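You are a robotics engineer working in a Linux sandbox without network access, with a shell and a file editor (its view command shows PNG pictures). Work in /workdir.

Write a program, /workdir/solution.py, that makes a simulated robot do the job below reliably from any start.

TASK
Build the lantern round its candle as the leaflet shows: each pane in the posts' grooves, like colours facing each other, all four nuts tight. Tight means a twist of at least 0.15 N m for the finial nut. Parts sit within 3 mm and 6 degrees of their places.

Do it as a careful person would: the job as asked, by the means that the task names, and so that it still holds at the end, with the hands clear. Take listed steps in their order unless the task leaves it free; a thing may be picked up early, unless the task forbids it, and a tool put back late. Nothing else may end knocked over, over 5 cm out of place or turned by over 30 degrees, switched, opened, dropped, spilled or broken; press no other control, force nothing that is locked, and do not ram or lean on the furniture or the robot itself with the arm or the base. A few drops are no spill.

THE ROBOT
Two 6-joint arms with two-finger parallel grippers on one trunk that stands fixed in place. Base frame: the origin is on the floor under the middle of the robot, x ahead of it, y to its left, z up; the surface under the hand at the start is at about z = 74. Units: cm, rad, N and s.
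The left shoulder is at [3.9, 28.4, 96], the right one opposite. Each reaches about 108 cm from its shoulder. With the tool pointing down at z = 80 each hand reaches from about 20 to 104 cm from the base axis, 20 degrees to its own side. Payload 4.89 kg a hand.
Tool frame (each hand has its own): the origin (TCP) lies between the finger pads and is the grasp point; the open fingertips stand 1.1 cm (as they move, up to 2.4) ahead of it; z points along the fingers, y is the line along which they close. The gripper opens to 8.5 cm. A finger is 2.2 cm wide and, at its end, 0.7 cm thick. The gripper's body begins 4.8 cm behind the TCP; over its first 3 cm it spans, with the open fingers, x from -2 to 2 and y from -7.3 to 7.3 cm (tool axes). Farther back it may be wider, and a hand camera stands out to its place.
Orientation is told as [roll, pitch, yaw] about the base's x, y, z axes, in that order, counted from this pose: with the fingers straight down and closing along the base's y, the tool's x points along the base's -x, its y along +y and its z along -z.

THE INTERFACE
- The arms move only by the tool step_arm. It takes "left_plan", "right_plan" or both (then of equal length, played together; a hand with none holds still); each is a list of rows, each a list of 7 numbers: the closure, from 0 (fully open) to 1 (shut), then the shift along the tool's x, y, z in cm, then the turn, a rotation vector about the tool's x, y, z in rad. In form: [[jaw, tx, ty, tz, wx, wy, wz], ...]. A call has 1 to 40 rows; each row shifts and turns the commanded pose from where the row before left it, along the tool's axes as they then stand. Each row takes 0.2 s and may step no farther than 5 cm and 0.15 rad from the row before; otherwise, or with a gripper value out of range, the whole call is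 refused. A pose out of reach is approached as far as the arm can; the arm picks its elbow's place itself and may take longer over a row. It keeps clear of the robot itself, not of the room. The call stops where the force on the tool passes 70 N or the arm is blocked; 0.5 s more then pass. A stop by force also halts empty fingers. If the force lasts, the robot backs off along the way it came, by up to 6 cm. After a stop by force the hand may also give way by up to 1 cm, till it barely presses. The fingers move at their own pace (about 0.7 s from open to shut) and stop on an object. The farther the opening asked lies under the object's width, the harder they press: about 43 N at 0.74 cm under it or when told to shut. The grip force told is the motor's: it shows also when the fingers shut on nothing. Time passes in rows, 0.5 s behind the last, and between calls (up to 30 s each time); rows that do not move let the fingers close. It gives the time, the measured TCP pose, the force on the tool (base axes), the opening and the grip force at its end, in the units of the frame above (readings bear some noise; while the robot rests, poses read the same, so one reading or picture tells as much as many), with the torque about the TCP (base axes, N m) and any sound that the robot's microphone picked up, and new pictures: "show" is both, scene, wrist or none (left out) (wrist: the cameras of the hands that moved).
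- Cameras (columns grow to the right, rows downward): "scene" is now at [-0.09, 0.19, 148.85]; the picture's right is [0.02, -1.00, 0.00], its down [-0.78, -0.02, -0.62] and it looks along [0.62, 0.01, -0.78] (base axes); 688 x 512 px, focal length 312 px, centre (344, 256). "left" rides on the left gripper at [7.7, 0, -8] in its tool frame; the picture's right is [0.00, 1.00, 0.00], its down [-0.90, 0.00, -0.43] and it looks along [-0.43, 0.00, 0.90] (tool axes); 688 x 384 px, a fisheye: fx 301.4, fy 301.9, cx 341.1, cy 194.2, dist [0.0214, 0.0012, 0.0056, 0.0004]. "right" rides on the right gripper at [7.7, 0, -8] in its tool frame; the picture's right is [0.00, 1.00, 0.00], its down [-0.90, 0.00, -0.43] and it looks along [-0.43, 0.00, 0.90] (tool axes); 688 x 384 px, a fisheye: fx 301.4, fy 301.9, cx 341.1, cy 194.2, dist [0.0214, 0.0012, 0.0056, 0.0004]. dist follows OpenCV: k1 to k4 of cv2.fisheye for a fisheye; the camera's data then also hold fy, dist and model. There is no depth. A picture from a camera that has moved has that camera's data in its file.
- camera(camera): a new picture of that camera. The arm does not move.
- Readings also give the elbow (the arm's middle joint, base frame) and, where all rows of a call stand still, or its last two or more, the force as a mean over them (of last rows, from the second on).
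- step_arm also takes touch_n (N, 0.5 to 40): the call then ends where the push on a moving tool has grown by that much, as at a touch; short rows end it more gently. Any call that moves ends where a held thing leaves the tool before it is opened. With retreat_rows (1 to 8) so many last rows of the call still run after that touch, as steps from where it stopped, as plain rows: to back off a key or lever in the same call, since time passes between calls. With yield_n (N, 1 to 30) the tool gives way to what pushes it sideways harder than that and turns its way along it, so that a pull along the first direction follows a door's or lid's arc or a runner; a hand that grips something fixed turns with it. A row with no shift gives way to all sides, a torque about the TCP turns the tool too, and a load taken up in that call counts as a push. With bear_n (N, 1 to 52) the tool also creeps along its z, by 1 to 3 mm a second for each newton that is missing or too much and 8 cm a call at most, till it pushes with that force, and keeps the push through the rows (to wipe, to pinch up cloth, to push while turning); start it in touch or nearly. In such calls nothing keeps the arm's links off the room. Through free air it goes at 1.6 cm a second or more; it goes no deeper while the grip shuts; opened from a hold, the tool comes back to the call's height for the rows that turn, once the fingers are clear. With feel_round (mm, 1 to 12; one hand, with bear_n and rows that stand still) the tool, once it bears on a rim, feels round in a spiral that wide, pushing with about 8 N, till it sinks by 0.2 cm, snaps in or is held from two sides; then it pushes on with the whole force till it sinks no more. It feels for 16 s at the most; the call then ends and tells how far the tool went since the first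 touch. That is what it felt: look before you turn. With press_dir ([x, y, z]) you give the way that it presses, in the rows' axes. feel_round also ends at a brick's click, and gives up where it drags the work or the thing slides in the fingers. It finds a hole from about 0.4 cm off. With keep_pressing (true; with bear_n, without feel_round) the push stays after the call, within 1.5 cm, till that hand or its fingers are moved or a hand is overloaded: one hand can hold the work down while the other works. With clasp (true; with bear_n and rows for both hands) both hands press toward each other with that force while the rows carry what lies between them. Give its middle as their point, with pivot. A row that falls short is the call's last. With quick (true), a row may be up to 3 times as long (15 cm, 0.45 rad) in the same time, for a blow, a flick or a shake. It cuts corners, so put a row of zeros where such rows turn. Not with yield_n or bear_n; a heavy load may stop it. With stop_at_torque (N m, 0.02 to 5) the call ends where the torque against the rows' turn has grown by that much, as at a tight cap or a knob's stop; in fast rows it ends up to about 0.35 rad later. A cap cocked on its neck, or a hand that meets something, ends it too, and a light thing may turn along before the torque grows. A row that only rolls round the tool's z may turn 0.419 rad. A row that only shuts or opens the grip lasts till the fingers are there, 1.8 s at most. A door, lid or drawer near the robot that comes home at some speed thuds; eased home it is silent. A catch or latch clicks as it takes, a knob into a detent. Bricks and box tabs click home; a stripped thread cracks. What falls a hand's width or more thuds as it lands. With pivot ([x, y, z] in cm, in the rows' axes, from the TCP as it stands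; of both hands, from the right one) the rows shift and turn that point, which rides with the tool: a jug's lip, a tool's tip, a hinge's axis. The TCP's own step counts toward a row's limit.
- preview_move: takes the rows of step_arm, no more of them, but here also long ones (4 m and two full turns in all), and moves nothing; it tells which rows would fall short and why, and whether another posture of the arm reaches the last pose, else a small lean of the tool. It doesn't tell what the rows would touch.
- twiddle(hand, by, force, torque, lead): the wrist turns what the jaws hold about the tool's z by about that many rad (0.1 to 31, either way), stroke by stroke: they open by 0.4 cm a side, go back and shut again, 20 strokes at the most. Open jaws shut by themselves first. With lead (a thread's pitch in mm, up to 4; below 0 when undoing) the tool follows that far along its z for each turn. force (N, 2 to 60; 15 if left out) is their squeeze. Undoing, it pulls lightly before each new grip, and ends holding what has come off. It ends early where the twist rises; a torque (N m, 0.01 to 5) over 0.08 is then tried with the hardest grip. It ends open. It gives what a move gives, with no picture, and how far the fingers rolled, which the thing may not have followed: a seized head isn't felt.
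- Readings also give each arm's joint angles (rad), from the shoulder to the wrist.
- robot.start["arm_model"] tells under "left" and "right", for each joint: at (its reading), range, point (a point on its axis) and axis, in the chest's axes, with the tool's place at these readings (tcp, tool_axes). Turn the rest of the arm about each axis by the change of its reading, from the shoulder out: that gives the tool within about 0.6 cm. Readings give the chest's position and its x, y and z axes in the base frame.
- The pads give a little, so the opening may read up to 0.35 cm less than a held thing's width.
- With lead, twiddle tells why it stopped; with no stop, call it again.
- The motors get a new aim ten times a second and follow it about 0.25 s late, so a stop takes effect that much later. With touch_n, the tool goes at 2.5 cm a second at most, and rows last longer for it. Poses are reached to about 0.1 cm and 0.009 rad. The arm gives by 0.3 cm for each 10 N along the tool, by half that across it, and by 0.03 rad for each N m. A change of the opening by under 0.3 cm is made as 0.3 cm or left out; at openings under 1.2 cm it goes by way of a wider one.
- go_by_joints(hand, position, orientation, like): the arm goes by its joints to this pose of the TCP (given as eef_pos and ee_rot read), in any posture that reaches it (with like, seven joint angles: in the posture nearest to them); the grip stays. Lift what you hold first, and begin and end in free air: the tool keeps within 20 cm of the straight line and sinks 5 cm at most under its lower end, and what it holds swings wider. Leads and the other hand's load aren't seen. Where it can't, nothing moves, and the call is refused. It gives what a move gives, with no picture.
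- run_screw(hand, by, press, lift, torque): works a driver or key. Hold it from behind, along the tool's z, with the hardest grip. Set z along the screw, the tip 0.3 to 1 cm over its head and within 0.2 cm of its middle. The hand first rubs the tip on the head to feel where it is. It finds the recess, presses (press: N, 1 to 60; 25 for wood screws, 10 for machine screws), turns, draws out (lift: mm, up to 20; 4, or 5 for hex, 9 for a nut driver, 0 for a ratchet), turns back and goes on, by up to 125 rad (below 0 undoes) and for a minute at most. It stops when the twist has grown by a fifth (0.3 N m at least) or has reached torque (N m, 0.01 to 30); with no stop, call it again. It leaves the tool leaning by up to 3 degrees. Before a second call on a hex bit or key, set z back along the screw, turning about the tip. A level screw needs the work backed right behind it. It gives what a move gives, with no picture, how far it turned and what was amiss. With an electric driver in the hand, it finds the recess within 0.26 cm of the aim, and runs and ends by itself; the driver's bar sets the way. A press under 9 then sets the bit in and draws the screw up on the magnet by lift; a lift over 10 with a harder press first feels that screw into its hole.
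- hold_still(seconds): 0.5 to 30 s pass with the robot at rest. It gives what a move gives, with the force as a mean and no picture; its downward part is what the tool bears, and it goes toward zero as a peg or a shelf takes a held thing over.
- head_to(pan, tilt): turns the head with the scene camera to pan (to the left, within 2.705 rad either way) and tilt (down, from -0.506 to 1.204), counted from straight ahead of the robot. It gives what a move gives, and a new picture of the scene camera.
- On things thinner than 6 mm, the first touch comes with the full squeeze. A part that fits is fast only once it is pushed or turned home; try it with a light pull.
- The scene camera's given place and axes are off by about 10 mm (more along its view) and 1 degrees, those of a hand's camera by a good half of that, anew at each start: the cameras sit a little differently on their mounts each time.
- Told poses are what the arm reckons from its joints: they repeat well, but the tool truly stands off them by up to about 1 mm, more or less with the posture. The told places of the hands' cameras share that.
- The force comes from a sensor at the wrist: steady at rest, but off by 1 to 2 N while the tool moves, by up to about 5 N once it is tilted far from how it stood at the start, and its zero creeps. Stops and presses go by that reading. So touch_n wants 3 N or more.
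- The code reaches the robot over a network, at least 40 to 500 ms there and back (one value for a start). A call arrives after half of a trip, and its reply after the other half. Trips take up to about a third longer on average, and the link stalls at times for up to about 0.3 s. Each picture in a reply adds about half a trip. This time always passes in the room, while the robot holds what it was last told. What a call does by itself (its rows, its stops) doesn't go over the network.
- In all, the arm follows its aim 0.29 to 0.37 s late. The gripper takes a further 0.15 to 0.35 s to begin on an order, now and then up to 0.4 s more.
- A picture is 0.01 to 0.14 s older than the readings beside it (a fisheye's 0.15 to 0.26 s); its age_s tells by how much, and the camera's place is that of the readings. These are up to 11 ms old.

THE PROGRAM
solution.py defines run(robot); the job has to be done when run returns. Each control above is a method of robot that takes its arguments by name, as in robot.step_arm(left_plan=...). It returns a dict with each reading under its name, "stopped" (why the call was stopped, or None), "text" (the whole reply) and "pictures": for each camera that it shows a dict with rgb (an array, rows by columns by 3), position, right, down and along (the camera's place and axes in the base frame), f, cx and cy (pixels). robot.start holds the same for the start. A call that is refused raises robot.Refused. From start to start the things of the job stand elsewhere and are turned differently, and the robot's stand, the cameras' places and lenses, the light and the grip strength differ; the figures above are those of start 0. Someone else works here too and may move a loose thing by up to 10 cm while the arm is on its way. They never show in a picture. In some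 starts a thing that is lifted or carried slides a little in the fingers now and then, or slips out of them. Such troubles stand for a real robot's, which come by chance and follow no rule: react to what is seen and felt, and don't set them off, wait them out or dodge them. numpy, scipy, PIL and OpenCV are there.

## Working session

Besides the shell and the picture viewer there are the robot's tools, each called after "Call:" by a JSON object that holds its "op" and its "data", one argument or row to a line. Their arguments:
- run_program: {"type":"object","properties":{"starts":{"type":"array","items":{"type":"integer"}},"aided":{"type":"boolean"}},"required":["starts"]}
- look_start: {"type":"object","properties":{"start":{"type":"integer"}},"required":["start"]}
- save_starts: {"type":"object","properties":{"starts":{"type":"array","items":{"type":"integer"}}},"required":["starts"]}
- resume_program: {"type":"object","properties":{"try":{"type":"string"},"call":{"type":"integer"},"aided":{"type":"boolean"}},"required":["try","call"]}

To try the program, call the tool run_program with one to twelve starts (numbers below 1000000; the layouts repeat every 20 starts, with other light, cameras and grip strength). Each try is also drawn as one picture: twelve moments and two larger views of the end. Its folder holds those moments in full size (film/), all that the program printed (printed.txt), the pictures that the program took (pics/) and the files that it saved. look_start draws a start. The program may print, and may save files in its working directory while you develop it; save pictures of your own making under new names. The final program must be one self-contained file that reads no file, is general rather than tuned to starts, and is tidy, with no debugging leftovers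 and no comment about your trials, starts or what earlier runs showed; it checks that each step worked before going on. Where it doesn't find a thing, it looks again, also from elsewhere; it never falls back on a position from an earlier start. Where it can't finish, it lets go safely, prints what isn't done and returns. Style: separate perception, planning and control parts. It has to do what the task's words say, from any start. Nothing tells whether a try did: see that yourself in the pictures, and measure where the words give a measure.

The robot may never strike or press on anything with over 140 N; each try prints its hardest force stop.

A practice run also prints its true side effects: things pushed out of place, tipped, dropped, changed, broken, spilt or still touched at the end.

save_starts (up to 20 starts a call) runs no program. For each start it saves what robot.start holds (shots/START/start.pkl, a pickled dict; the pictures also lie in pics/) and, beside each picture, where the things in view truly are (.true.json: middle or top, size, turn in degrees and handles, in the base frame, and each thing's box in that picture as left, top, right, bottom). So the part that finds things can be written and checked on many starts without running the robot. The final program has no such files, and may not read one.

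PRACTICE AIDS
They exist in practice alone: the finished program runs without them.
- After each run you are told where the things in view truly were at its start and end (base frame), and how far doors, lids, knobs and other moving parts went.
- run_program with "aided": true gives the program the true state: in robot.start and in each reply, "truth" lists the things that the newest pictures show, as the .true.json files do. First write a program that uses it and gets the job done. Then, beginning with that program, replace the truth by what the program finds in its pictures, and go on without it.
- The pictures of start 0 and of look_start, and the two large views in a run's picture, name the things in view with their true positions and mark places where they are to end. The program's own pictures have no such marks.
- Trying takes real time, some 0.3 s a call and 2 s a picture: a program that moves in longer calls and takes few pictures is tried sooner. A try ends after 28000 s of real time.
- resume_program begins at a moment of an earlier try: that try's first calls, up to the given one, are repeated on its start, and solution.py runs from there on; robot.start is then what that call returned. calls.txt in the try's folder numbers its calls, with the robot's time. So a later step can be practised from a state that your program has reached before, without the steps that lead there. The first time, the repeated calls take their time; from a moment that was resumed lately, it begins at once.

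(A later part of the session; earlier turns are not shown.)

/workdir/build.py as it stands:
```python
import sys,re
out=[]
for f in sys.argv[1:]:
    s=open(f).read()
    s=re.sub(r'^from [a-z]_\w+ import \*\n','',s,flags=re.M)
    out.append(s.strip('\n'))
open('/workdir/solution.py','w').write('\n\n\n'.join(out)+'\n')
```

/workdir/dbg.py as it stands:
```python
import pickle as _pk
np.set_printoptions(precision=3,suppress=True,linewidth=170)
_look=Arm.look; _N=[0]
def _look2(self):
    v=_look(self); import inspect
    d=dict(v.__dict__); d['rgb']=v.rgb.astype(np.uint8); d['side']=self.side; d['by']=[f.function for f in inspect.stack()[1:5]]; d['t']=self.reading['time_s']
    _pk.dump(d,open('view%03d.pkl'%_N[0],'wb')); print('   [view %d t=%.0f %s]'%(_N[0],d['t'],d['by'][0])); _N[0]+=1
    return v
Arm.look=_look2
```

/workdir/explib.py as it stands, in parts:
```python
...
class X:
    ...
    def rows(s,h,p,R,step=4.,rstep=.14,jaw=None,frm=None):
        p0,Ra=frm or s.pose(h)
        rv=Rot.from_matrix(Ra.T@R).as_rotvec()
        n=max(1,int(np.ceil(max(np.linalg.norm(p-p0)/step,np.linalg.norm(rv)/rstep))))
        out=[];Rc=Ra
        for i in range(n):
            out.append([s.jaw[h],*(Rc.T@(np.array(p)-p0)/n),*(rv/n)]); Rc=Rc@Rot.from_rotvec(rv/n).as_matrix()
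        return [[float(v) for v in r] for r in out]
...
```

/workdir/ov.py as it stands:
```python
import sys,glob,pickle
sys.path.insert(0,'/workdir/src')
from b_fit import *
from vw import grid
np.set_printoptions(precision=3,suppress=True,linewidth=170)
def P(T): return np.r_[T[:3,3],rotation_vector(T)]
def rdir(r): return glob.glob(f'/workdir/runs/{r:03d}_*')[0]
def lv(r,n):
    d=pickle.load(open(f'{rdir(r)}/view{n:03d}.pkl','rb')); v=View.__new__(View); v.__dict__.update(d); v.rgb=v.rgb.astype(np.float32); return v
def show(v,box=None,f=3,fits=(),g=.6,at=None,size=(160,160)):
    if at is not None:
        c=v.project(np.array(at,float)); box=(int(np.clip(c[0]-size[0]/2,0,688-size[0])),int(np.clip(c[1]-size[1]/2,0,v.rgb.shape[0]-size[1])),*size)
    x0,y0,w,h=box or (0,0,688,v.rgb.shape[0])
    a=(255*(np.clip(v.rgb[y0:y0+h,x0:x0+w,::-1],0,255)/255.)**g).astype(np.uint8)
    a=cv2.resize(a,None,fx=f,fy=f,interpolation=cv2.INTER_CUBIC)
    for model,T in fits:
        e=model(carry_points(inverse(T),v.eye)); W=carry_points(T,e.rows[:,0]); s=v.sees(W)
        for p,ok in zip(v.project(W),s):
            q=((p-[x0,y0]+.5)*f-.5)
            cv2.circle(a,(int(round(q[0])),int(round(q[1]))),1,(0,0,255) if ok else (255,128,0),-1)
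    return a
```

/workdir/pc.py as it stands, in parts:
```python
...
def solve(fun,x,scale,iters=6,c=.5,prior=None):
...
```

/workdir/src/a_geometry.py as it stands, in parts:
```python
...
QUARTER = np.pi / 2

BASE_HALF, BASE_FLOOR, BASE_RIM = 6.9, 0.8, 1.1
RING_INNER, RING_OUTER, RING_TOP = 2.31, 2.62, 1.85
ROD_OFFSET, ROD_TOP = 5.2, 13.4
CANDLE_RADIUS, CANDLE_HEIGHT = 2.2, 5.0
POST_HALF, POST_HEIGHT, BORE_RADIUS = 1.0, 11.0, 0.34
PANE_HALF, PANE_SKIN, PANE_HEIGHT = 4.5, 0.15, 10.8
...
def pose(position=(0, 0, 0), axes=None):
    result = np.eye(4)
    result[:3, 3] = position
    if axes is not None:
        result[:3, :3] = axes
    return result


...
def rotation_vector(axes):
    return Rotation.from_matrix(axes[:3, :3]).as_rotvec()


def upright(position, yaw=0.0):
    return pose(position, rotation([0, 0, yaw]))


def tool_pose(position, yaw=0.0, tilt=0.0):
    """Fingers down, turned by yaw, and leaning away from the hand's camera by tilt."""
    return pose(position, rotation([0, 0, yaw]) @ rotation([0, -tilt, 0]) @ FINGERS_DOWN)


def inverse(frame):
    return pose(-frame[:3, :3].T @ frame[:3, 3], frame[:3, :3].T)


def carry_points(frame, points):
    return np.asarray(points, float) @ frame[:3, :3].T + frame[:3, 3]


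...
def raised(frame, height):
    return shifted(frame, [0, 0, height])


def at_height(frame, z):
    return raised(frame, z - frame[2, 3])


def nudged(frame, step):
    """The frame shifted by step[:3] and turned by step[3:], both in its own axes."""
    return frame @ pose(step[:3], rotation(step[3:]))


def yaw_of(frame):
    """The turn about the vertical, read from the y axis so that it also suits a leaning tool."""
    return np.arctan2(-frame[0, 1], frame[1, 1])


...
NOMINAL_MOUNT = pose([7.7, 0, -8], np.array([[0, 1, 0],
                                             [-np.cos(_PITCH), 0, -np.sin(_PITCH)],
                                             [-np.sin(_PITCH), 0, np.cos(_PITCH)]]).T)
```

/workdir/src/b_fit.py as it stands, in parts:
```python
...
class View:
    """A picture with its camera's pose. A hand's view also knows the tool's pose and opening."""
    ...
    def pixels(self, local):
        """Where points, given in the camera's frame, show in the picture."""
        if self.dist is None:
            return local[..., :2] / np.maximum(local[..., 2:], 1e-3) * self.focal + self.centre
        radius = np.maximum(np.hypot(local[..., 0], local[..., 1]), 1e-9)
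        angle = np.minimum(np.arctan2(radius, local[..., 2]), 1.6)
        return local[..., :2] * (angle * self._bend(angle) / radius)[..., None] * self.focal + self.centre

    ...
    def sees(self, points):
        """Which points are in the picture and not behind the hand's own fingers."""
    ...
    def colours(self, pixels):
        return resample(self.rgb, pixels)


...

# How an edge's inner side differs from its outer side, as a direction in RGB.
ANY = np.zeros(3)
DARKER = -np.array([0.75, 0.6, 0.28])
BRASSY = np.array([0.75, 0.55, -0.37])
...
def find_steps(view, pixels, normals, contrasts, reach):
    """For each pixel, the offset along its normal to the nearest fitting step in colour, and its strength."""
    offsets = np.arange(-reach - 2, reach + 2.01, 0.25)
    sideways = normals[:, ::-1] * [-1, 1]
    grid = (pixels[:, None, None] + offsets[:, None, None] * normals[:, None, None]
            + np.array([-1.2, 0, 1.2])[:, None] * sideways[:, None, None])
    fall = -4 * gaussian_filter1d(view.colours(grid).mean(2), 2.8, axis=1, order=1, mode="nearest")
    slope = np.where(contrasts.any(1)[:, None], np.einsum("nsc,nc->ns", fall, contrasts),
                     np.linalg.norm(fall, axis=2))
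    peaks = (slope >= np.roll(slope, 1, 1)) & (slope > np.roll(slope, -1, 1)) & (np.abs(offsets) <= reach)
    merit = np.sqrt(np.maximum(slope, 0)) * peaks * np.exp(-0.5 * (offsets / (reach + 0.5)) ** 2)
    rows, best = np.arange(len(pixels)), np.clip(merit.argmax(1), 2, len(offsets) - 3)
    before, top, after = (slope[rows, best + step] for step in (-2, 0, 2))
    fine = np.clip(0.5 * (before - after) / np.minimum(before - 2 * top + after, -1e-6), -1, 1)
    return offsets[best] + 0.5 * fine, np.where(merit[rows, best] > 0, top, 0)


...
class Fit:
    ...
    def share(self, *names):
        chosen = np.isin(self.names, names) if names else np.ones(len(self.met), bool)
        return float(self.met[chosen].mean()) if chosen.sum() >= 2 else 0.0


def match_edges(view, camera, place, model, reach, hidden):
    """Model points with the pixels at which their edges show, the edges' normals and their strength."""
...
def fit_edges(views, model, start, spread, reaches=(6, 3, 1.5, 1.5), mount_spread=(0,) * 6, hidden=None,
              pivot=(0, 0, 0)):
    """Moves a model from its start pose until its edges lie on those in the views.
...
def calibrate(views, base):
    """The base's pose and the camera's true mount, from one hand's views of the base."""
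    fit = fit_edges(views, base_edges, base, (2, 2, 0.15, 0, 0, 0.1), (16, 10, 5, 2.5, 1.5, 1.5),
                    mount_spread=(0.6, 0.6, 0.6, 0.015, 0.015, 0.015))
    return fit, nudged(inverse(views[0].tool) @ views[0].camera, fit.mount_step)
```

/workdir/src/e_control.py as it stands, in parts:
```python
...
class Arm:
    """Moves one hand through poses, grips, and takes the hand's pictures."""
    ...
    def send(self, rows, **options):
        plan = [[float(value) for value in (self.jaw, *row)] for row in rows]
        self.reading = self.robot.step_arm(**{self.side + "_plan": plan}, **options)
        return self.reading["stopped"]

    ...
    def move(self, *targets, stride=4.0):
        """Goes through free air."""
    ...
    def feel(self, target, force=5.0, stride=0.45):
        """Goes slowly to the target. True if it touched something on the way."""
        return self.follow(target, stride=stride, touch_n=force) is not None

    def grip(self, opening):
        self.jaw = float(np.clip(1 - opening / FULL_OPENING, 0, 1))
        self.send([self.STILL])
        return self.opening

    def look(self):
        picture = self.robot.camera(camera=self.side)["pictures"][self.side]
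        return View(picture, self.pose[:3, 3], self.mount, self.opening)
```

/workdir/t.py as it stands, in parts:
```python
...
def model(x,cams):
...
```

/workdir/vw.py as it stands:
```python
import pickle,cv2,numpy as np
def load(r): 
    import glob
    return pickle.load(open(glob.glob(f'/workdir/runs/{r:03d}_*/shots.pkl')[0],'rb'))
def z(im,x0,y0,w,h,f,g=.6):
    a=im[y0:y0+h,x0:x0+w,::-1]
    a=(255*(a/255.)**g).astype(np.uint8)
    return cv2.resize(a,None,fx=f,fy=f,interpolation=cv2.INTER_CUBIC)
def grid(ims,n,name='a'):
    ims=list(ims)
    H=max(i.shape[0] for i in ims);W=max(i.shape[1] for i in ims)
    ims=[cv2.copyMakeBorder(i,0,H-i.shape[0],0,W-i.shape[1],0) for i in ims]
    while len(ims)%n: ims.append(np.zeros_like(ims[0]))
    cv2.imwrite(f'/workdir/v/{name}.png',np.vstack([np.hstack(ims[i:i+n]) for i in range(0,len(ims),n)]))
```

View /workdir/v/a.png

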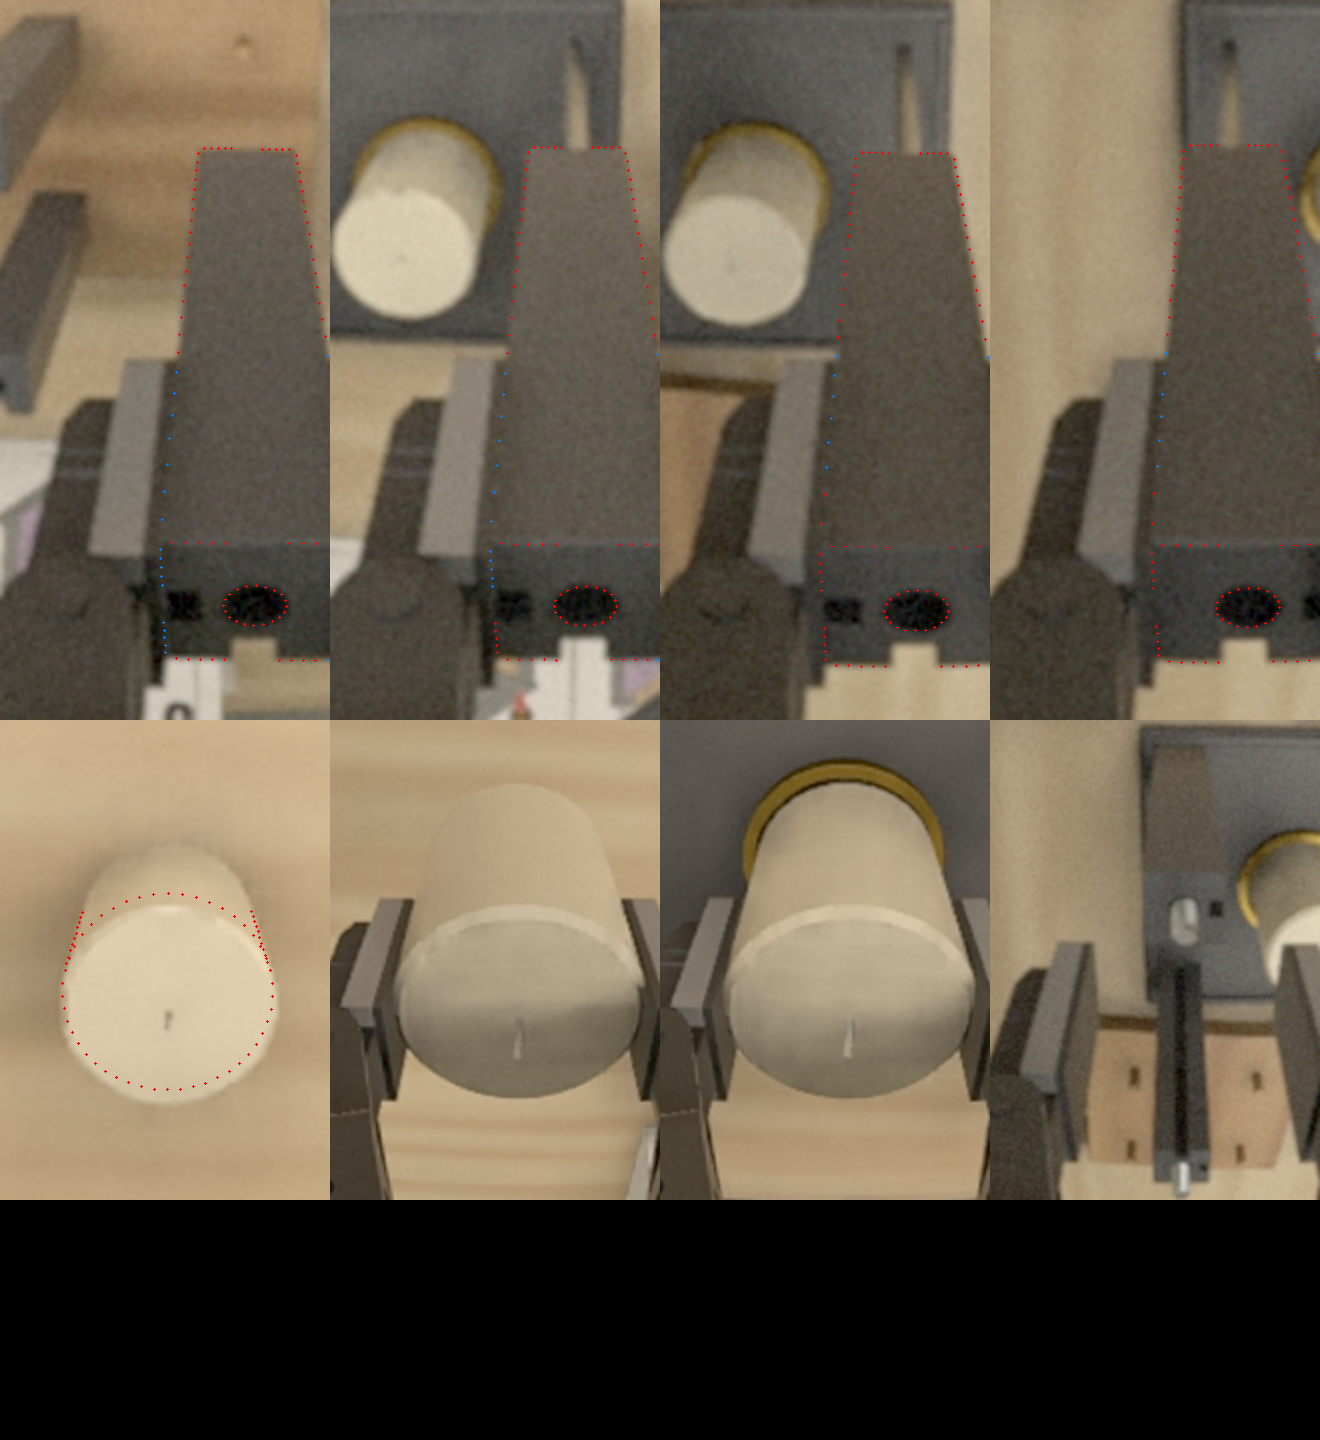

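```bash
cd /workdir; cat > t1.py <<'E'
from ov import *
import b_fit
for gam in(1,1.5,2.2):
    def L(n,mount=None):
        v=lv(7,n); v.rgb=(150*(v.rgb/150)**gam/gam).astype(np.float32)
        if mount is not None: v.camera=v.tool@mount
        return v
    M={}
    for s,ns in(('l',range(6)),('r',range(6,12))):
        f,M[s]=calibrate([L(n) for n in ns],upright([66,2.5,74])); print(gam,s,P(f.pose),f.mount_step,f.share())
    for n in(16,21,26,31):
        V=[L(n,M['l']),L(n+1,M['l'])]
        T=upright([*V[1].tool[:2,3],75.4],yaw_of(V[1].tool))
        f=fit_edges(V,post_edges,T,(1,1,.3,0,0,.1)); f1=fit_edges(V[:1],post_edges,T,(1,1,0,0,0,.1))
        print(' post 2view',P(f.pose)[:3],'1view',P(f1.pose)[:3],end=' ')
        held=inverse(V[1].tool)@f.pose
        for k in(2,3):
            v=L(n+k,M['l']); f=fit_edges([v],post_edges,v.tool@held,(.2,.2,.3,.02,.02,.02),pivot=(0,0,10)); print(P(inverse(v.tool@held)@f.pose),end=' ')
        print()
    V=[L(12,M['r']),L(13,M['r'])]
    f=fit_edges(V,candle_edges,upright([55.6,-33.1,74.5]),(1,1,1,0,0,0)); print(' candle',P(f.pose),f.share())
E
python3 t1.py
```

```text
1 l [65.993  2.494 74.026  0.     0.    -0.001] [-0.255 -0.065  0.604  0.003 -0.001 -0.013] 0.970886075949367
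1 r [66.025  2.484 73.981  0.     0.    -0.001] [-0.122  0.914 -0.246  0.005  0.004 -0.002] 0.9803695150115473
 post 2view [67.358 20.918 75.339] 1view [67.316 20.898 75.4  ] [ 0.031 -0.003 -0.106 -0.004  0.01  -0.013] [-0.002 -0.    -0.123 -0.004  0.016 -0.001] 
 post 2view [66.914 14.319 75.373] 1view [66.888 14.324 75.4  ] [ 0.065 -0.009 -0.105 -0.004  0.01   0.013] [ 0.021 -0.057 -0.011 -0.009  0.002  0.002] 
 post 2view [73.956 20.476 75.336] 1view [73.911 20.477 75.4  ] [ 0.059 -0.012 -0.093 -0.011  0.01  -0.003] [ 0.062 -0.02  -0.076 -0.011  0.007 -0.008] 
 post 2view [73.535 13.821 75.371] 1view [73.523 13.843 75.4  ] [ 0.005 -0.045 -0.042 -0.01   0.004 -0.009] [-0.01  -0.02  -0.108 -0.01   0.014 -0.001] 
 candle [ 55.674 -33.08   74.5     0.      0.      0.   ] 0.7352941176470589
1.5 l [65.994  2.495 74.042  0.     0.    -0.   ] [-0.276  0.044  0.652  0.007 -0.    -0.013] 0.9671717171717171
1.5 r [66.025  2.485 73.974  0.     0.    -0.   ] [-0.134  0.96  -0.212  0.006  0.004 -0.003] 0.9780600461893765
 post 2view [67.383 20.904 75.376] 1view [67.365 20.886 75.4  ] [ 0.015 -0.004 -0.054 -0.006  0.005 -0.009] [ 0.018  0.008 -0.152 -0.003  0.018 -0.007] 
 post 2view [66.941 14.304 75.396] 1view [66.93 14.31 75.4 ] [ 0.056 -0.005 -0.08  -0.004  0.009  0.016] [ 0.019 -0.041  0.009 -0.007  0.     0.007] 
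 post 2view [73.982 20.463 75.371] 1view [73.962 20.464 75.4  ] [ 0.054 -0.005 -0.097 -0.01   0.01   0.001] [ 0.062  0.001 -0.085 -0.01   0.007  0.001] 
 post 2view [73.52  13.798 75.404] 1view [73.513 13.794 75.4  ] [-0.003 -0.031 -0.035 -0.008  0.004 -0.003] [-0.005 -0.041 -0.124 -0.013  0.016 -0.005] 
 candle [ 55.711 -33.086  74.444   0.      0.      0.   ] 0.6911764705882353
2.2 l [65.996  2.496 74.058  0.     0.     0.001] [-0.287  0.152  0.711  0.011  0.    -0.014] 0.9570707070707071
2.2 r [66.025  2.487 73.977  0.     0.     0.   ] [-0.148  1.027 -0.176  0.009  0.005 -0.003] 0.9722863741339491
 post 2view [67.4   20.9   75.413] 1view [67.396 20.878 75.4  ] [ 0.013 -0.004 -0.047 -0.005  0.003 -0.01 ] [ 0.025  0.017 -0.108  0.001  0.011 -0.007] 
 post 2view [66.959 14.296 75.423] 1view [66.933 14.304 75.4  ] [ 0.045 -0.003 -0.032 -0.003  0.004  0.018] [ 0.031 -0.021  0.012 -0.006 -0.001  0.014] 
 post 2view [74.033 20.456 75.382] 1view [74.02 20.46 75.4 ] [ 0.005 -0.001 -0.016 -0.009  0.004  0.008] [ 0.041  0.012 -0.01  -0.007 -0.001  0.   ] 
 post 2view [73.513 13.778 75.433] 1view [73.51  13.747 75.4  ] [-0.015 -0.023  0.    -0.007  0.001 -0.001] [-0.59   0.044  0.283 -0.009  0.022  0.   ] 
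 candle [ 55.777 -33.091  74.321   0.      0.      0.   ] 0.6470588235294118
```

```bash
cd /workdir; python3 - <<'E'
s=open('src/b_fit.py').read()
s=s.replace('''    fall = -4 * gaussian_filter1d(view.colours(grid).mean(2), 2.8, axis=1, order=1, mode="nearest")
''','''    profiles = np.maximum(view.colours(grid).mean(2), 0) + 1
    if reach < 2:                                   # a lens blurs light, not pixel values
        level = profiles.mean(1, keepdims=True)
        profiles = level * (profiles / level) ** GAMMA / GAMMA
    fall = -4 * gaussian_filter1d(profiles, 2.8, axis=1, order=1, mode="nearest")
''')
s=s.replace('ANY = np.zeros(3)\n','ANY = np.zeros(3)\n').replace('# How an edge','GAMMA = 2.2\n\n# How an edge')
open('src/b_fit.py','w').write(s)
s=open('src/a_geometry.py').read()
s=s.replace('BASE_FLOOR, BASE_RIM = 6.9, 0.8, 1.1','BASE_FLOOR, BASE_RIM = 6.9, 1.2, 1.1')
open('src/a_geometry.py','w').write(s)
E
cat > t2.py <<'E'
from ov import *
import b_fit,vw
from scipy.optimize import minimize
S=vw.load(4)
def geomfit(V,model,T,names,mount=True,spread=(2,2,.5,0,0,.1)):
    """fit pose+mount+geometry constants"""
    x0=np.array([getattr(b_fit,n) for n in names]); 
    f=fit_edges(V,model,T,spread,(16,10,5,2.5,1.5,1.5) if mount else (6,3,1.5),mount_spread=(.6,.6,.6,.015,.015,.015) if mount else (0,)*6)
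    T=f.pose; ms=f.mount_step
    for v in V: v.camera=nudged(v.camera,ms)
    x=np.r_[np.zeros(12),x0]; sp=np.r_[spread,[1]*6 if mount else [0]*6,np.ones(len(names))]; free=np.flatnonzero(sp)
    def setg(x):
        for n,a in zip(names,x[12:]): setattr(b_fit,n,a)
    for it in range(3):
        setg(x); Tc=nudged(T,x[:6]); M=[];eyes=[]
        for v in V:
            cam=nudged(v.camera,x[6:12]); eye=inverse(inverse(cam)@Tc)[:3,3]; e=model(eye)
            keep=v.sees(carry_points(Tc,e.rows[:,0])); M.append((eye,keep,match_edges(v,cam,Tc,model,1.5,None)))
        def res(x):
            setg(x); out=[]
            for v,(eye,keep,m) in zip(V,M):
                e=model(eye)
                if len(e.rows)!=len(keep): out.append(np.zeros(len(m[0]))); continue
                out.append(((v.pixels(carry_points(inverse(nudged(v.camera,x[6:12]))@nudged(T,x[:6]),e.rows[keep,0]))-m[1])*m[2]).sum(1)*(m[3]>5))
            return np.concatenate(out)
        r=res(x); J=np.stack([(res(x+1e-6*np.eye(len(x))[i])-r)/1e-6 for i in free],1); w=1/(1+(r/.3)**2)
        H=(J.T*w)@J+np.eye(len(free))*1e-3; x[free]-=np.linalg.solve(H,(J.T*w)@r)
    print(P(nudged(T,x[:6])),ms+x[6:12],dict(zip(names,x[12:].round(3).tolist())),np.median(abs(r)).round(3))
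    for n,a in zip(names,x0): setattr(b_fit,n,a)
    return inverse(V[0].tool)@nudged(V[0].camera,x[6:12])
if __name__=='__main__':
  M={}
  for h in('left','right'):
    V=[View(s['pic'],s['read'][h+'_eef_pos'],NOMINAL_MOUNT,8.5) for s in S if s['hand']==h]
    M[h]=geomfit(V,base_edges,upright([66,2.5,74]),['BASE_RIM','RING_INNER','RING_OUTER'])
  pickle.dump(M,open('mount4.pkl','wb'))
  def L(n,h):
    v=lv(7,n); v.camera=v.tool@M[h]; return v
  geomfit([L(12,'right'),L(13,'right')],candle_edges,upright([55.6,-33.1,74.5]),['CANDLE_RADIUS'],False,(1,1,1,0,0,0))
  for n in(16,21,26,31):
        V=[L(n,'left'),L(n+1,'left')]
        T=upright([*V[1].tool[:2,3],75.4],yaw_of(V[1].tool))
        f=fit_edges(V,post_edges,T,(1,1,.3,0,0,.1)); f1=fit_edges(V[:1],post_edges,T,(1,1,0,0,0,.1))
        print(' post 2view',P(f.pose)[:3],'1view',P(f1.pose)[:3],end=' ')
        held=inverse(V[1].tool)@f.pose
        for k in(2,3):
            v=L(n+k,'left'); f=fit_edges([v],post_edges,v.tool@held,(.2,.2,.3,.02,.02,.02),pivot=(0,0,10)); print(P(inverse(v.tool@inverse(tool_pose([0,0,10])))@f.pose),end=' ')
        print()
        geomfit(V,post_edges,T,['BORE_RADIUS','POST_HALF'],False,(1,1,.3,0,0,.1))
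E
python3 t2.py
```

```text
[65.985  2.498 73.987  0.     0.    -0.   ] [-0.358  0.015  0.712  0.006  0.003 -0.012] {'BASE_RIM': 1.124, 'RING_INNER': 2.314, 'RING_OUTER': 2.618} 0.156
[66.026  2.481 73.964  0.     0.    -0.   ] [-0.144  0.79  -0.182  0.     0.005 -0.002] {'BASE_RIM': 1.086, 'RING_INNER': 2.327, 'RING_OUTER': 2.6} 0.122
[ 55.647 -33.085  74.431   0.      0.      0.   ] [0. 0. 0. 0. 0. 0.] {'CANDLE_RADIUS': 2.19} 0.143
 post 2view [67.377 20.854 75.329] 1view [67.336 20.849 75.4  ] [ 0.117  0.036 -0.191  0.004  0.011  0.001] [ 0.122  0.047 -0.228  0.004  0.015  0.005] 
[67.384 20.854 75.32   0.     0.    -0.068] [0. 0. 0. 0. 0. 0.] {'BORE_RADIUS': 0.35, 'POST_HALF': 1.002} 0.172
 post 2view [66.923 14.252 75.368] 1view [66.904 14.272 75.4  ] [ 0.205  0.034 -0.146  0.005  0.008  0.006] [ 0.15   0.001  0.005  0.002 -0.008 -0.005] 
[66.928 14.251 75.362  0.     0.    -0.067] [0. 0. 0. 0. 0. 0.] {'BORE_RADIUS': 0.345, 'POST_HALF': 1.001} 0.265
 post 2view [73.962 20.412 75.342] 1view [73.937 20.428 75.4  ] [ 0.098 -0.032 -0.167 -0.004  0.012  0.004] [ 0.102 -0.017 -0.148 -0.002  0.008 -0.003] 
[73.971 20.412 75.331  0.     0.    -0.065] [0. 0. 0. 0. 0. 0.] {'BORE_RADIUS': 0.355, 'POST_HALF': 1.003} 0.235
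 post 2view [73.478 13.798 75.348] 1view [73.482 13.823 75.4  ] [ 0.017 -0.052 -0.027 -0.003  0.003  0.007] [ 0.032 -0.072 -0.126 -0.009  0.014  0.01 ] 
[73.479 13.811 75.363 -0.    -0.    -1.638] [0. 0. 0. 0. 0. 0.] {'BORE_RADIUS': 0.349, 'POST_HALF': 0.995} 0.171
```

```bash
cd /workdir; sed -i 's/CANDLE_HEIGHT = 2.2, 5.0/CANDLE_HEIGHT = 2.2, 5.45/; s/1.0, 11.0, 0.34/1.0, 11.0, 0.35/; s/2.31, 2.62, 1.85/2.32, 2.61, 1.85/' src/a_geometry.py
cat > exphead.py <<'E'
def P(T): return np.r_[T[:3,3],rotation_vector(T)]
def st(a,tag): print(tag,'tcp',a.pose[:3,3],'rot',a.reading[a.side+'_ee_rot'],'F',a.force,'M',a.reading[a.side+'_moment'],'w',a.opening,a.reading[a.side+'_grasp_force'],'t',a.reading['time_s'],(a.reading['stopped'] or '')[:40])
def tr(a,name): print('   truth',[(t['centre'],t['yaw'],t['tilt']) for t in a.robot.camera(camera=a.side)['truth'] if name in t['name']])
def extra(a): print('   TEXT',[l for l in a.reading['text'].split('\n') if not l.startswith(('left_','right_','chest','head','time'))])
def setup(robot):
    L,R=Arm(robot,'left'),Arm(robot,'right')
    R.mount=nudged(NOMINAL_MOUNT,np.array([-0.13,0.9,-0.22,0.004,0.004,-0.002])); L.mount=nudged(NOMINAL_MOUNT,np.array([-0.3,0,0.68,0.005,0.001,-0.013]))
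    return L,R,{'left':upright([65.99,2.495,74.02]),'right':upright([66.025,2.484,73.975])},{'left':tool_pose([45,50,102]),'right':tool_pose([45,-50,102])}
E
cat > exp6.py <<'E'
def run(robot):
    L,R,B,park=setup(robot)
    L.move(park['left']); z=B['right'][2,3]
    for (px,py),(gx,gy,gyaw),tilt in(((77,-21.5),(0,5.2,0),0),((76.6,-17.5),(0,-5.2,0),.44),((76.2,-13.5),(5.2,0,QUARTER),.44),((75.8,-9.6),(-5.2,0,QUARTER),0)):
        R.grip(2.6); T=upright([px,py,z+.8],.105); G=tool_pose([0,0,PANE_HEIGHT-.6],0,tilt)
        R.move(at_height(T@G,98),raised(T@G,7)); v=R.look()
        f=fit_edges([v],pane_edges,T,(.5,.5,0,0,0,.05)); print('pane',P(f.pose),[f.share(n) for n in('end','top','flank','foot')])
        R.move(raised(f.pose@G,3.8)); print(R.feel(f.pose@G)); R.look(); R.grip(0); st(R,'pane held')
        held=inverse(R.pose)@f.pose
        R.move(raised(f.pose@G,3.2),stride=.8); st(R,'lift');R.move(raised(f.pose@G,13)); v=R.look()
        goal=B['right']@upright([gx,gy,12.2+.3],gyaw)
        R.move(raised(goal,1.3)@inverse(held),goal@inverse(held)); v=R.look()
        f=fit_edges([v],pane_edges,v.tool@held,(.2,.2,.3,.01,.01,.01),pivot=(0,0,10)); print('in hand',P(inverse(v.tool@held)@f.pose),[f.share(n) for n in('end','top','flank','foot')])
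        print('err',P(inverse(goal)@R.pose@held))
        st(R,'above'); t=R.feel(raised(R.aim,-1.5),4,.15); st(R,'enter')
        if t:
            R.look(); R.send([R.STILL]*3,bear_n=5,feel_round=3,press_dir=list(R.pose[:3,:3].T@[0,0,-1.])); extra(R); R.aim=R.pose; st(R,'felt')
        for k in range(4):
            t=R.feel(raised(R.aim,-3),6); st(R,'down')
            if t: break
        R.grip(2); st(R,'released'); R.move(raised(R.aim,7)); R.look(); tr(R,'pane')
        R.move(at_height(R.aim,98))
    R.move(park['right']); z=B['left'][2,3]
    L.grip(5.5); T=upright([48.8,20.9,z],-.07); G=tool_pose([0,0,4.6])
    L.move(at_height(T@G,98),raised(T@G,8)); v=L.look()
    f=fit_edges([v],roof_edges,T,(.5,.5,0,0,0,.05)); print('roof',P(f.pose),[f.share(n) for n in('plate','knob')])
    print(L.feel(f.pose@G)); L.look(); L.grip(0); st(L,'roof held'); held=inverse(L.pose)@f.pose
    L.move(raised(f.pose@G,15)); st(L,'lift'); L.look()
    goal=B['left']@upright([0,0,ROD_TOP+.3])
    L.move(raised(goal,1.3)@inverse(held),goal@inverse(held)); v=L.look()
    f=fit_edges([v],roof_edges,v.tool@held,(.2,.2,.3,.02,.02,.02),pivot=(0,0,3)); print('in hand',P(inverse(v.tool@held)@f.pose),[f.share(n) for n in('plate','knob')])
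    print('err',P(inverse(goal)@L.pose@held))
    t=L.feel(raised(L.aim,-2),4,.15); st(L,'enter'); L.look(); L.grip(5); L.move(raised(L.aim,7)); L.look(); tr(L,'roof')
    L.move(park['left'])
    R.grip(4.2); z=B['right'][2,3]; T=upright([54.1,-12.7,z]); G=tool_pose([0,0,2.65])
    R.move(at_height(T@G,98),raised(T@G,6)); v=R.look()
    f=fit_edges([v],nut_edges,T,(.5,.5,0,0,0,0)); print('nut',P(f.pose),f.share())
    print(R.feel(f.pose@G)); R.look(); R.grip(0); st(R,'nut held'); held=inverse(R.pose)@f.pose
    R.move(raised(f.pose@G,15)); R.look()
    goal=B['right']@upright([-5.2,-5.2,ROD_TOP+.3])
    R.move(raised(goal,1.3)@inverse(held),goal@inverse(held)); v=R.look()
    print('err',P(inverse(goal)@R.pose@held))
    t=R.feel(raised(R.aim,-1),4,.1); st(R,'nut touch'); R.look(); tr(R,'nut')
E
python3 build.py src/a_geometry.py src/b_fit.py src/e_control.py dbg.py exphead.py exp6.py; python3 -c "import solution"; tail -1 runs/007_start4/calls.txt
```

```text
156 299.9 s step_arm
```

Call:
{"op": "resume_program", "data": {
  "try": "runs/007_start4",
  "call": 156,
  "aided": true
}}

```text
start 4: the program ran to its end; ended at 535 s after 127 calls; force stops 0; side effects: ln nut1 is still touched; picture: runs/008_start4/film.png
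truly, at the start (base frame, cm): lantern candle middle [55.6, -33.1, 76.9], turned -29.0 degrees; grooved post middle [67.4, 20.9, 80.9], turned -94.0 degrees; grooved post middle [66.9, 14.3, 80.9], turned -94.0 degrees; grooved post middle [73.9, 20.4, 80.9], turned -94.0 degrees; grooved post middle [73.5, 13.9, 80.9], turned -94.0 degrees; amber pane middle [75.8, -9.6, 80.2], turned 6.0 degrees; violet pane middle [77.0, -21.5, 80.2], turned 6.0 degrees; amber pane middle [76.2, -13.5, 80.2], turned 6.0 degrees; violet pane middle [76.6, -17.5, 80.2], turned 6.0 degrees; lantern roof middle [48.8, 20.9, 76.1], turned -4.0 degrees; finial nut middle [66.6, -12.1, 75.1], turned -30.0 degrees; finial nut middle [54.1, -12.7, 75.1], turned -108.0 degrees; finial nut middle [69.1, -32.4, 75.1], turned -145.0 degrees; finial nut middle [47.8, -13.1, 75.1], turned -46.0 degrees; peg board middle [70.4, 17.4, 75.5], turned -94.0 degrees; lantern base middle [66.0, 2.5, 80.7], turned -90.0 degrees
truly, at the end (base frame, cm): grooved post middle [60.7, 7.7, 80.7], turned -89.0 degrees; grooved post middle [60.7, -2.7, 80.7], turned -1.0 degrees; amber pane middle [60.7, 2.5, 80.6], turned 90.0 degrees; lantern roof middle [66.0, 2.5, 88.3], turned 0.0 degrees; finial nut middle [66.6, -12.1, 75.1], turned -30.0 degrees; finial nut middle [60.8, -2.7, 88.2], turned -113.0 degrees; finial nut middle [69.1, -32.4, 75.1], turned -145.0 degrees; finial nut middle [47.8, -13.1, 75.1], turned -46.0 degrees; lantern base middle [66.0, 2.5, 80.7], turned -90.0 degrees; pane rack middle [76.4, -15.5, 75.7], turned -84.0 degrees; peg board middle [70.4, 17.4, 75.5], turned -94.0 degrees; leaflet middle [94.5, -2.1, 87.3], turned -90.0 degrees
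] F [ 0.06  0.1  -1.8 ] M [-0.04, -0.04, 0.01] w 0.29 37.6 t 455.1 
enter tcp [60.95  2.49 96.4 ] rot [0.002, 0.003, 1.569] F [ 0.5  0.  -0.6] M [-0.04, 0.03, 0.01] w 0.29 37.1 t 457.1 stopped in row 6 (right hand): the force
   [view 22 t=457 run]
   TEXT ["right joints allow a turn about the tool's z of: [4.014, -1.92]", 'the right tool went since the first touch: [-0.13, 0.01, -7.71]']
felt tcp [60.83  2.51 88.69] rot [0.002, 0.003, 1.569] F [ 0.14  0.12 -0.56] M [-0.06, -0.06, 0.01] w 0.29 37.6 t 467.5 
down tcp [60.77  2.51 85.68] rot [0.002, 0.003, 1.569] F [ 0.46  0.04 -1.47] M [0.0, 0.05, 0.0] w 0.29 37.8 t 470.1 
down tcp [60.79  2.52 85.4 ] rot [0.002, 0.003, 1.569] F [-0.2  0.6  0.2] M [-0.1, -0.03, 0.0] w 0.29 37.5 t 471.4 stopped in row 3 (right hand): the force
released tcp [60.79  2.51 85.4 ] rot [0.002, 0.003, 1.569] F [ 0.04  0.36 -0.75] M [-0.09, 0.0, 0.0] w 1.98 0.1 t 472.8 
   [view 23 t=474 run]
   truth [([60.8, 2.5, 80.6], 90.0, 0), ([65.9, 7.7, 80.6], 1.0, 0), ([71.2, 2.4, 80.6], 91.0, 0), ([65.9, -2.7, 80.6], 0.0, 0)]
   [view 24 t=490 run]
roof [48.795 20.876 74.02   0.     0.    -0.073] [1.0, 0.7368421052631579]
False
   [view 25 t=494 run]
roof held tcp [48.84 20.93 78.67] rot [0.0, -0.002, -0.075] F [-0.26  0.17  1.16] M [0.03, 0.11, 0.0] w 3.58 42.7 t 497.2 
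lift tcp [48.79 20.92 93.67] rot [0.0, -0.002, -0.075] F [-0.3   0.   -2.11] M [0.04, -0.02, -0.01] w 3.58 42.5 t 499.6 
   [view 26 t=500 run]
   [view 27 t=503 run]
in hand [ 0.001  0.039 -0.015  0.015  0.001  0.002] [0.8, 0.3333333333333333]
err [-0.087 -0.031  0.03  -0.002 -0.003 -0.01 ]
enter tcp [65.97  2.52 91.59] rot [-0.002, -0.009, -0.009] F [ 0.7 -0.5 -1.6] M [0.08, 0.08, 0.0] w 3.58 42.8 t 505.6 stopped in row 9 (left hand): the force 
   [view 28 t=506 run]
   [view 29 t=509 run]
   truth [([66.0, 2.5, 88.3], 0.0, 0)]
   [view 30 t=521 run]
nut [ 54.218 -12.685  73.975   0.      0.      0.   ] 0.7
False
   [view 31 t=526 run]
nut held tcp [ 54.19 -12.72  76.64] rot [0.002, -0.002, 0.002] F [-0.05  0.09 -0.62] M [-0.03, 0.0, 0.0] w 2.4 43.1 t 527.5 
   [view 32 t=530 run]
   [view 33 t=532 run]
err [-0.027 -0.049  0.02   0.     0.     0.   ]
nut touch tcp [60.79 -2.74 89.76] rot [0.003, 0.0, 0.002] F [ 2.2  2.  -0.5] M [-0.05, 0.12, 0.01] w 2.4 43.4 t 535.1 stopped in row 9 (right hand): the force
   [view 34 t=535 run]
   truth [([66.6, -12.1, 75.1], -30.0, 0), ([60.8, -2.7, 88.2], -113.0, 0), ([69.1, -32.4, 75.1], -145.0, 0), ([47.8, -13.1, 75.1], -46.0, 0)]
```

```bash
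cd /workdir; cat runs/008_start4/printed.txt | cut -c1-200 | grep -v '^down' | head -60
```

```text
   [view 0 t=312 run]
pane [ 76.986 -21.524  74.775   0.      0.      0.093] [0.5, 1.0, 0.7115384615384616, 1.0]
False
   [view 1 t=316 run]
pane held tcp [ 76.99 -21.55  85.  ] rot [-0.002, 0.0, 0.093] F [ 0.35  0.35 -0.32] M [-0.01, 0.04, 0.04] w 0.29 37.5 t 318.2 
lift tcp [ 76.99 -21.54  88.17] rot [-0.003, 0.0, 0.093] F [ 0.14  0.   -1.25] M [-0.01, 0.03, -0.01] w 0.29 38.0 t 320.4 
   [view 2 t=323 run]
   [view 3 t=326 run]
in hand [ 0.079 -0.044 -0.086 -0.003 -0.001 -0.002] [1.0, 1.0, 1.0, 1.0]
err [-0.006  0.003 -0.02   0.002 -0.003  0.003]
above tcp [65.99  7.64 96.68] rot [0.0, -0.003, 0.003] F [ 0.36  0.36 -1.65] M [-0.04, 0.01, 0.01] w 0.29 37.8 t 326.2 
enter tcp [66.03  7.62 96.36] rot [0.0, -0.005, 0.003] F [0.1 0.4 0.4] M [-0.06, -0.08, 0.0] w 0.29 37.3 t 328.2 stopped in row 6 (right hand): the force
   [view 4 t=328 run]
   TEXT ["right joints allow a turn about the tool's z of: [2.443, -3.491]", 'the right tool went since the first touch: [0.0, -0.01, -7.7]']
felt tcp [66.05  7.62 88.65] rot [0.003, 0.016, 0.004] F [ 0.62  0.11 -0.85] M [-0.02, -0.01, 0.0] w 0.29 37.5 t 337.6 
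released tcp [66.    7.66 85.41] rot [-0.003, 0.016, 0.005] F [ 0.46  0.19 -0.31] M [-0.01, 0.03, 0.0] w 1.98 0.0 t 342.9 
   [view 5 t=345 run]
   truth [([75.8, -9.6, 80.2], 6.0, 0), ([65.9, 7.7, 80.6], 0.0, 0), ([76.2, -13.5, 80.2], 6.0, 0), ([76.6, -17.5, 80.2], 6.0, 0)]
   [view 6 t=353 run]
pane [ 76.509 -17.53   74.775   0.      0.      0.096] [0.5, 0.9807692307692307, 0.8636363636363636, 0.0]
False
   [view 7 t=357 run]
pane held tcp [ 76.53 -17.53  84.94] rot [0.001, -0.447, 0.094] F [-0.39  0.9  -1.12] M [-0.24, -0.12, -0.04] w 0.29 37.7 t 359.2 
lift tcp [ 76.5  -17.55  88.17] rot [0.004, -0.447, 0.091] F [ 0.01  1.42 -2.12] M [-0.18, -0.03, -0.1] w 0.29 38.0 t 361.4 
   [view 8 t=364 run]
   [view 9 t=367 run]
in hand [ 0.192  0.032 -0.074  0.001 -0.009 -0.001] [1.0, 1.0, 0.9615384615384616, 1.0]
err [-0.055  0.123 -0.01   0.005 -0.003  0.003]
above tcp [65.96 -2.65 96.63] rot [0.007, -0.45, -0.002] F [-0.59  1.43 -2.07] M [-0.16, -0.13, -0.09] w 0.29 37.2 t 366.6 
enter tcp [65.96 -2.66 96.31] rot [0.007, -0.452, -0.002] F [-0.2  1.7 -0.2] M [-0.21, -0.14, -0.11] w 0.29 38.3 t 368.6 stopped in row 6 (right hand): the force
   [view 10 t=369 run]
   TEXT ["right joints allow a turn about the tool's z of: [2.618, -3.491]", 'the right tool went since the first touch: [-0.05, -0.09, -7.71]']
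felt tcp [65.93 -2.75 88.59] rot [0.002, -0.44, -0.007] F [-0.39  1.4  -1.05] M [-0.13, -0.2, -0.04] w 0.29 37.9 t 378.8 
released tcp [65.91 -2.75 85.35] rot [0.003, -0.438, -0.009] F [-0.8   1.33 -1.28] M [-0.17, -0.18, -0.1] w 1.98 0.0 t 384.2 
   [view 11 t=387 run]
   truth [([75.8, -9.6, 80.2], 6.0, 0), ([65.9, 7.7, 80.6], 0.0, 0), ([76.2, -13.5, 80.2], 6.0, 0), ([65.9, -2.7, 80.6], 0.0, 0), ([76.4, -15.5, 75.7], -84.0, 0)]
   [view 12 t=393 run]
pane [ 76.146 -13.538  74.775   0.      0.      0.102] [0.5, 0.8846153846153846, 1.0, 0.0]
False
   [view 13 t=398 run]
pane held tcp [ 76.24 -13.52  84.96] rot [0.0, -0.436, 0.106] F [-0.3   0.99 -1.15] M [-0.22, -0.1, -0.11] w 0.29 37.1 t 399.9 
lift tcp [ 76.2  -13.53  88.18] rot [0.001, -0.436, 0.106] F [-0.85  1.17 -2.64] M [-0.12, -0.22, -0.08] w 0.29 37.8 t 402.1 
   [view 14 t=404 run]
   [view 15 t=408 run]
in hand [-0.172 -0.037  0.013 -0.003 -0.023  0.001] [1.0, 0.5, 0.8333333333333334, 1.0]
err [ 0.052 -0.012  0.03  -0.001 -0.006  0.004]
above tcp [71.22  2.57 96.69] rot [-0.001, -0.442, 1.58] F [ 0.35 -1.86 -2.56] M [0.29, -0.03, 0.01] w 0.29 38.2 t 408.5 
enter tcp [71.24  2.55 96.66] rot [-0.001, -0.444, 1.58] F [ 0.  -1.8 -1. ] M [0.38, -0.05, 0.01] w 0.29 38.1 t 410.1 stopped in row 4 (right hand): the force
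   [view 16 t=410 run]
   TEXT ["right joints allow a turn about the tool's z of: [4.189, -1.745]", 'the right tool went since the first touch: [-0.15, -0.09, -7.31]']
felt tcp [71.06  2.45 89.35] rot [-0.014, -0.408, 1.585] F [ 0.21 -1.66 -0.29] M [0.23, 0.02, 0.02] w 0.29 38.0 t 423.5 
released tcp [71.08  2.41 85.91] rot [-0.014, -0.405, 1.586] F [ 0.16 -1.23 -1.56] M [0.26, -0.06, -0.03] w 1.98 0.1 t 428.8 
   [view 17 t=430 run]
   truth [([75.8, -9.6, 80.2], 6.0, 0), ([65.9, 7.7, 80.6], 1.0, 0), ([71.2, 2.4, 80.6], 91.0, 0), ([65.9, -2.7, 80.6], 0.0, 0)]
   [view 18 t=439 run]
pane [75.816 -9.567 74.775  0.     0.     0.098] [0.65, 1.0, 0.7692307692307693, 1.0]
False
   [view 19 t=443 run]
pane held tcp [75.79 -9.66 84.99] rot [0.0, 0.004, 0.098] F [-0.19  0.14 -0.54] M [0.09, -0.04, 0.02] w 0.29 38.1 t 445.0 
lift tcp [75.81 -9.65 88.18] rot [-0.002, 0.004, 0.098] F [-0.16  0.15 -1.51] M [-0.03, -0.03, -0.02] w 0.29 38.5 t 447.2 
```

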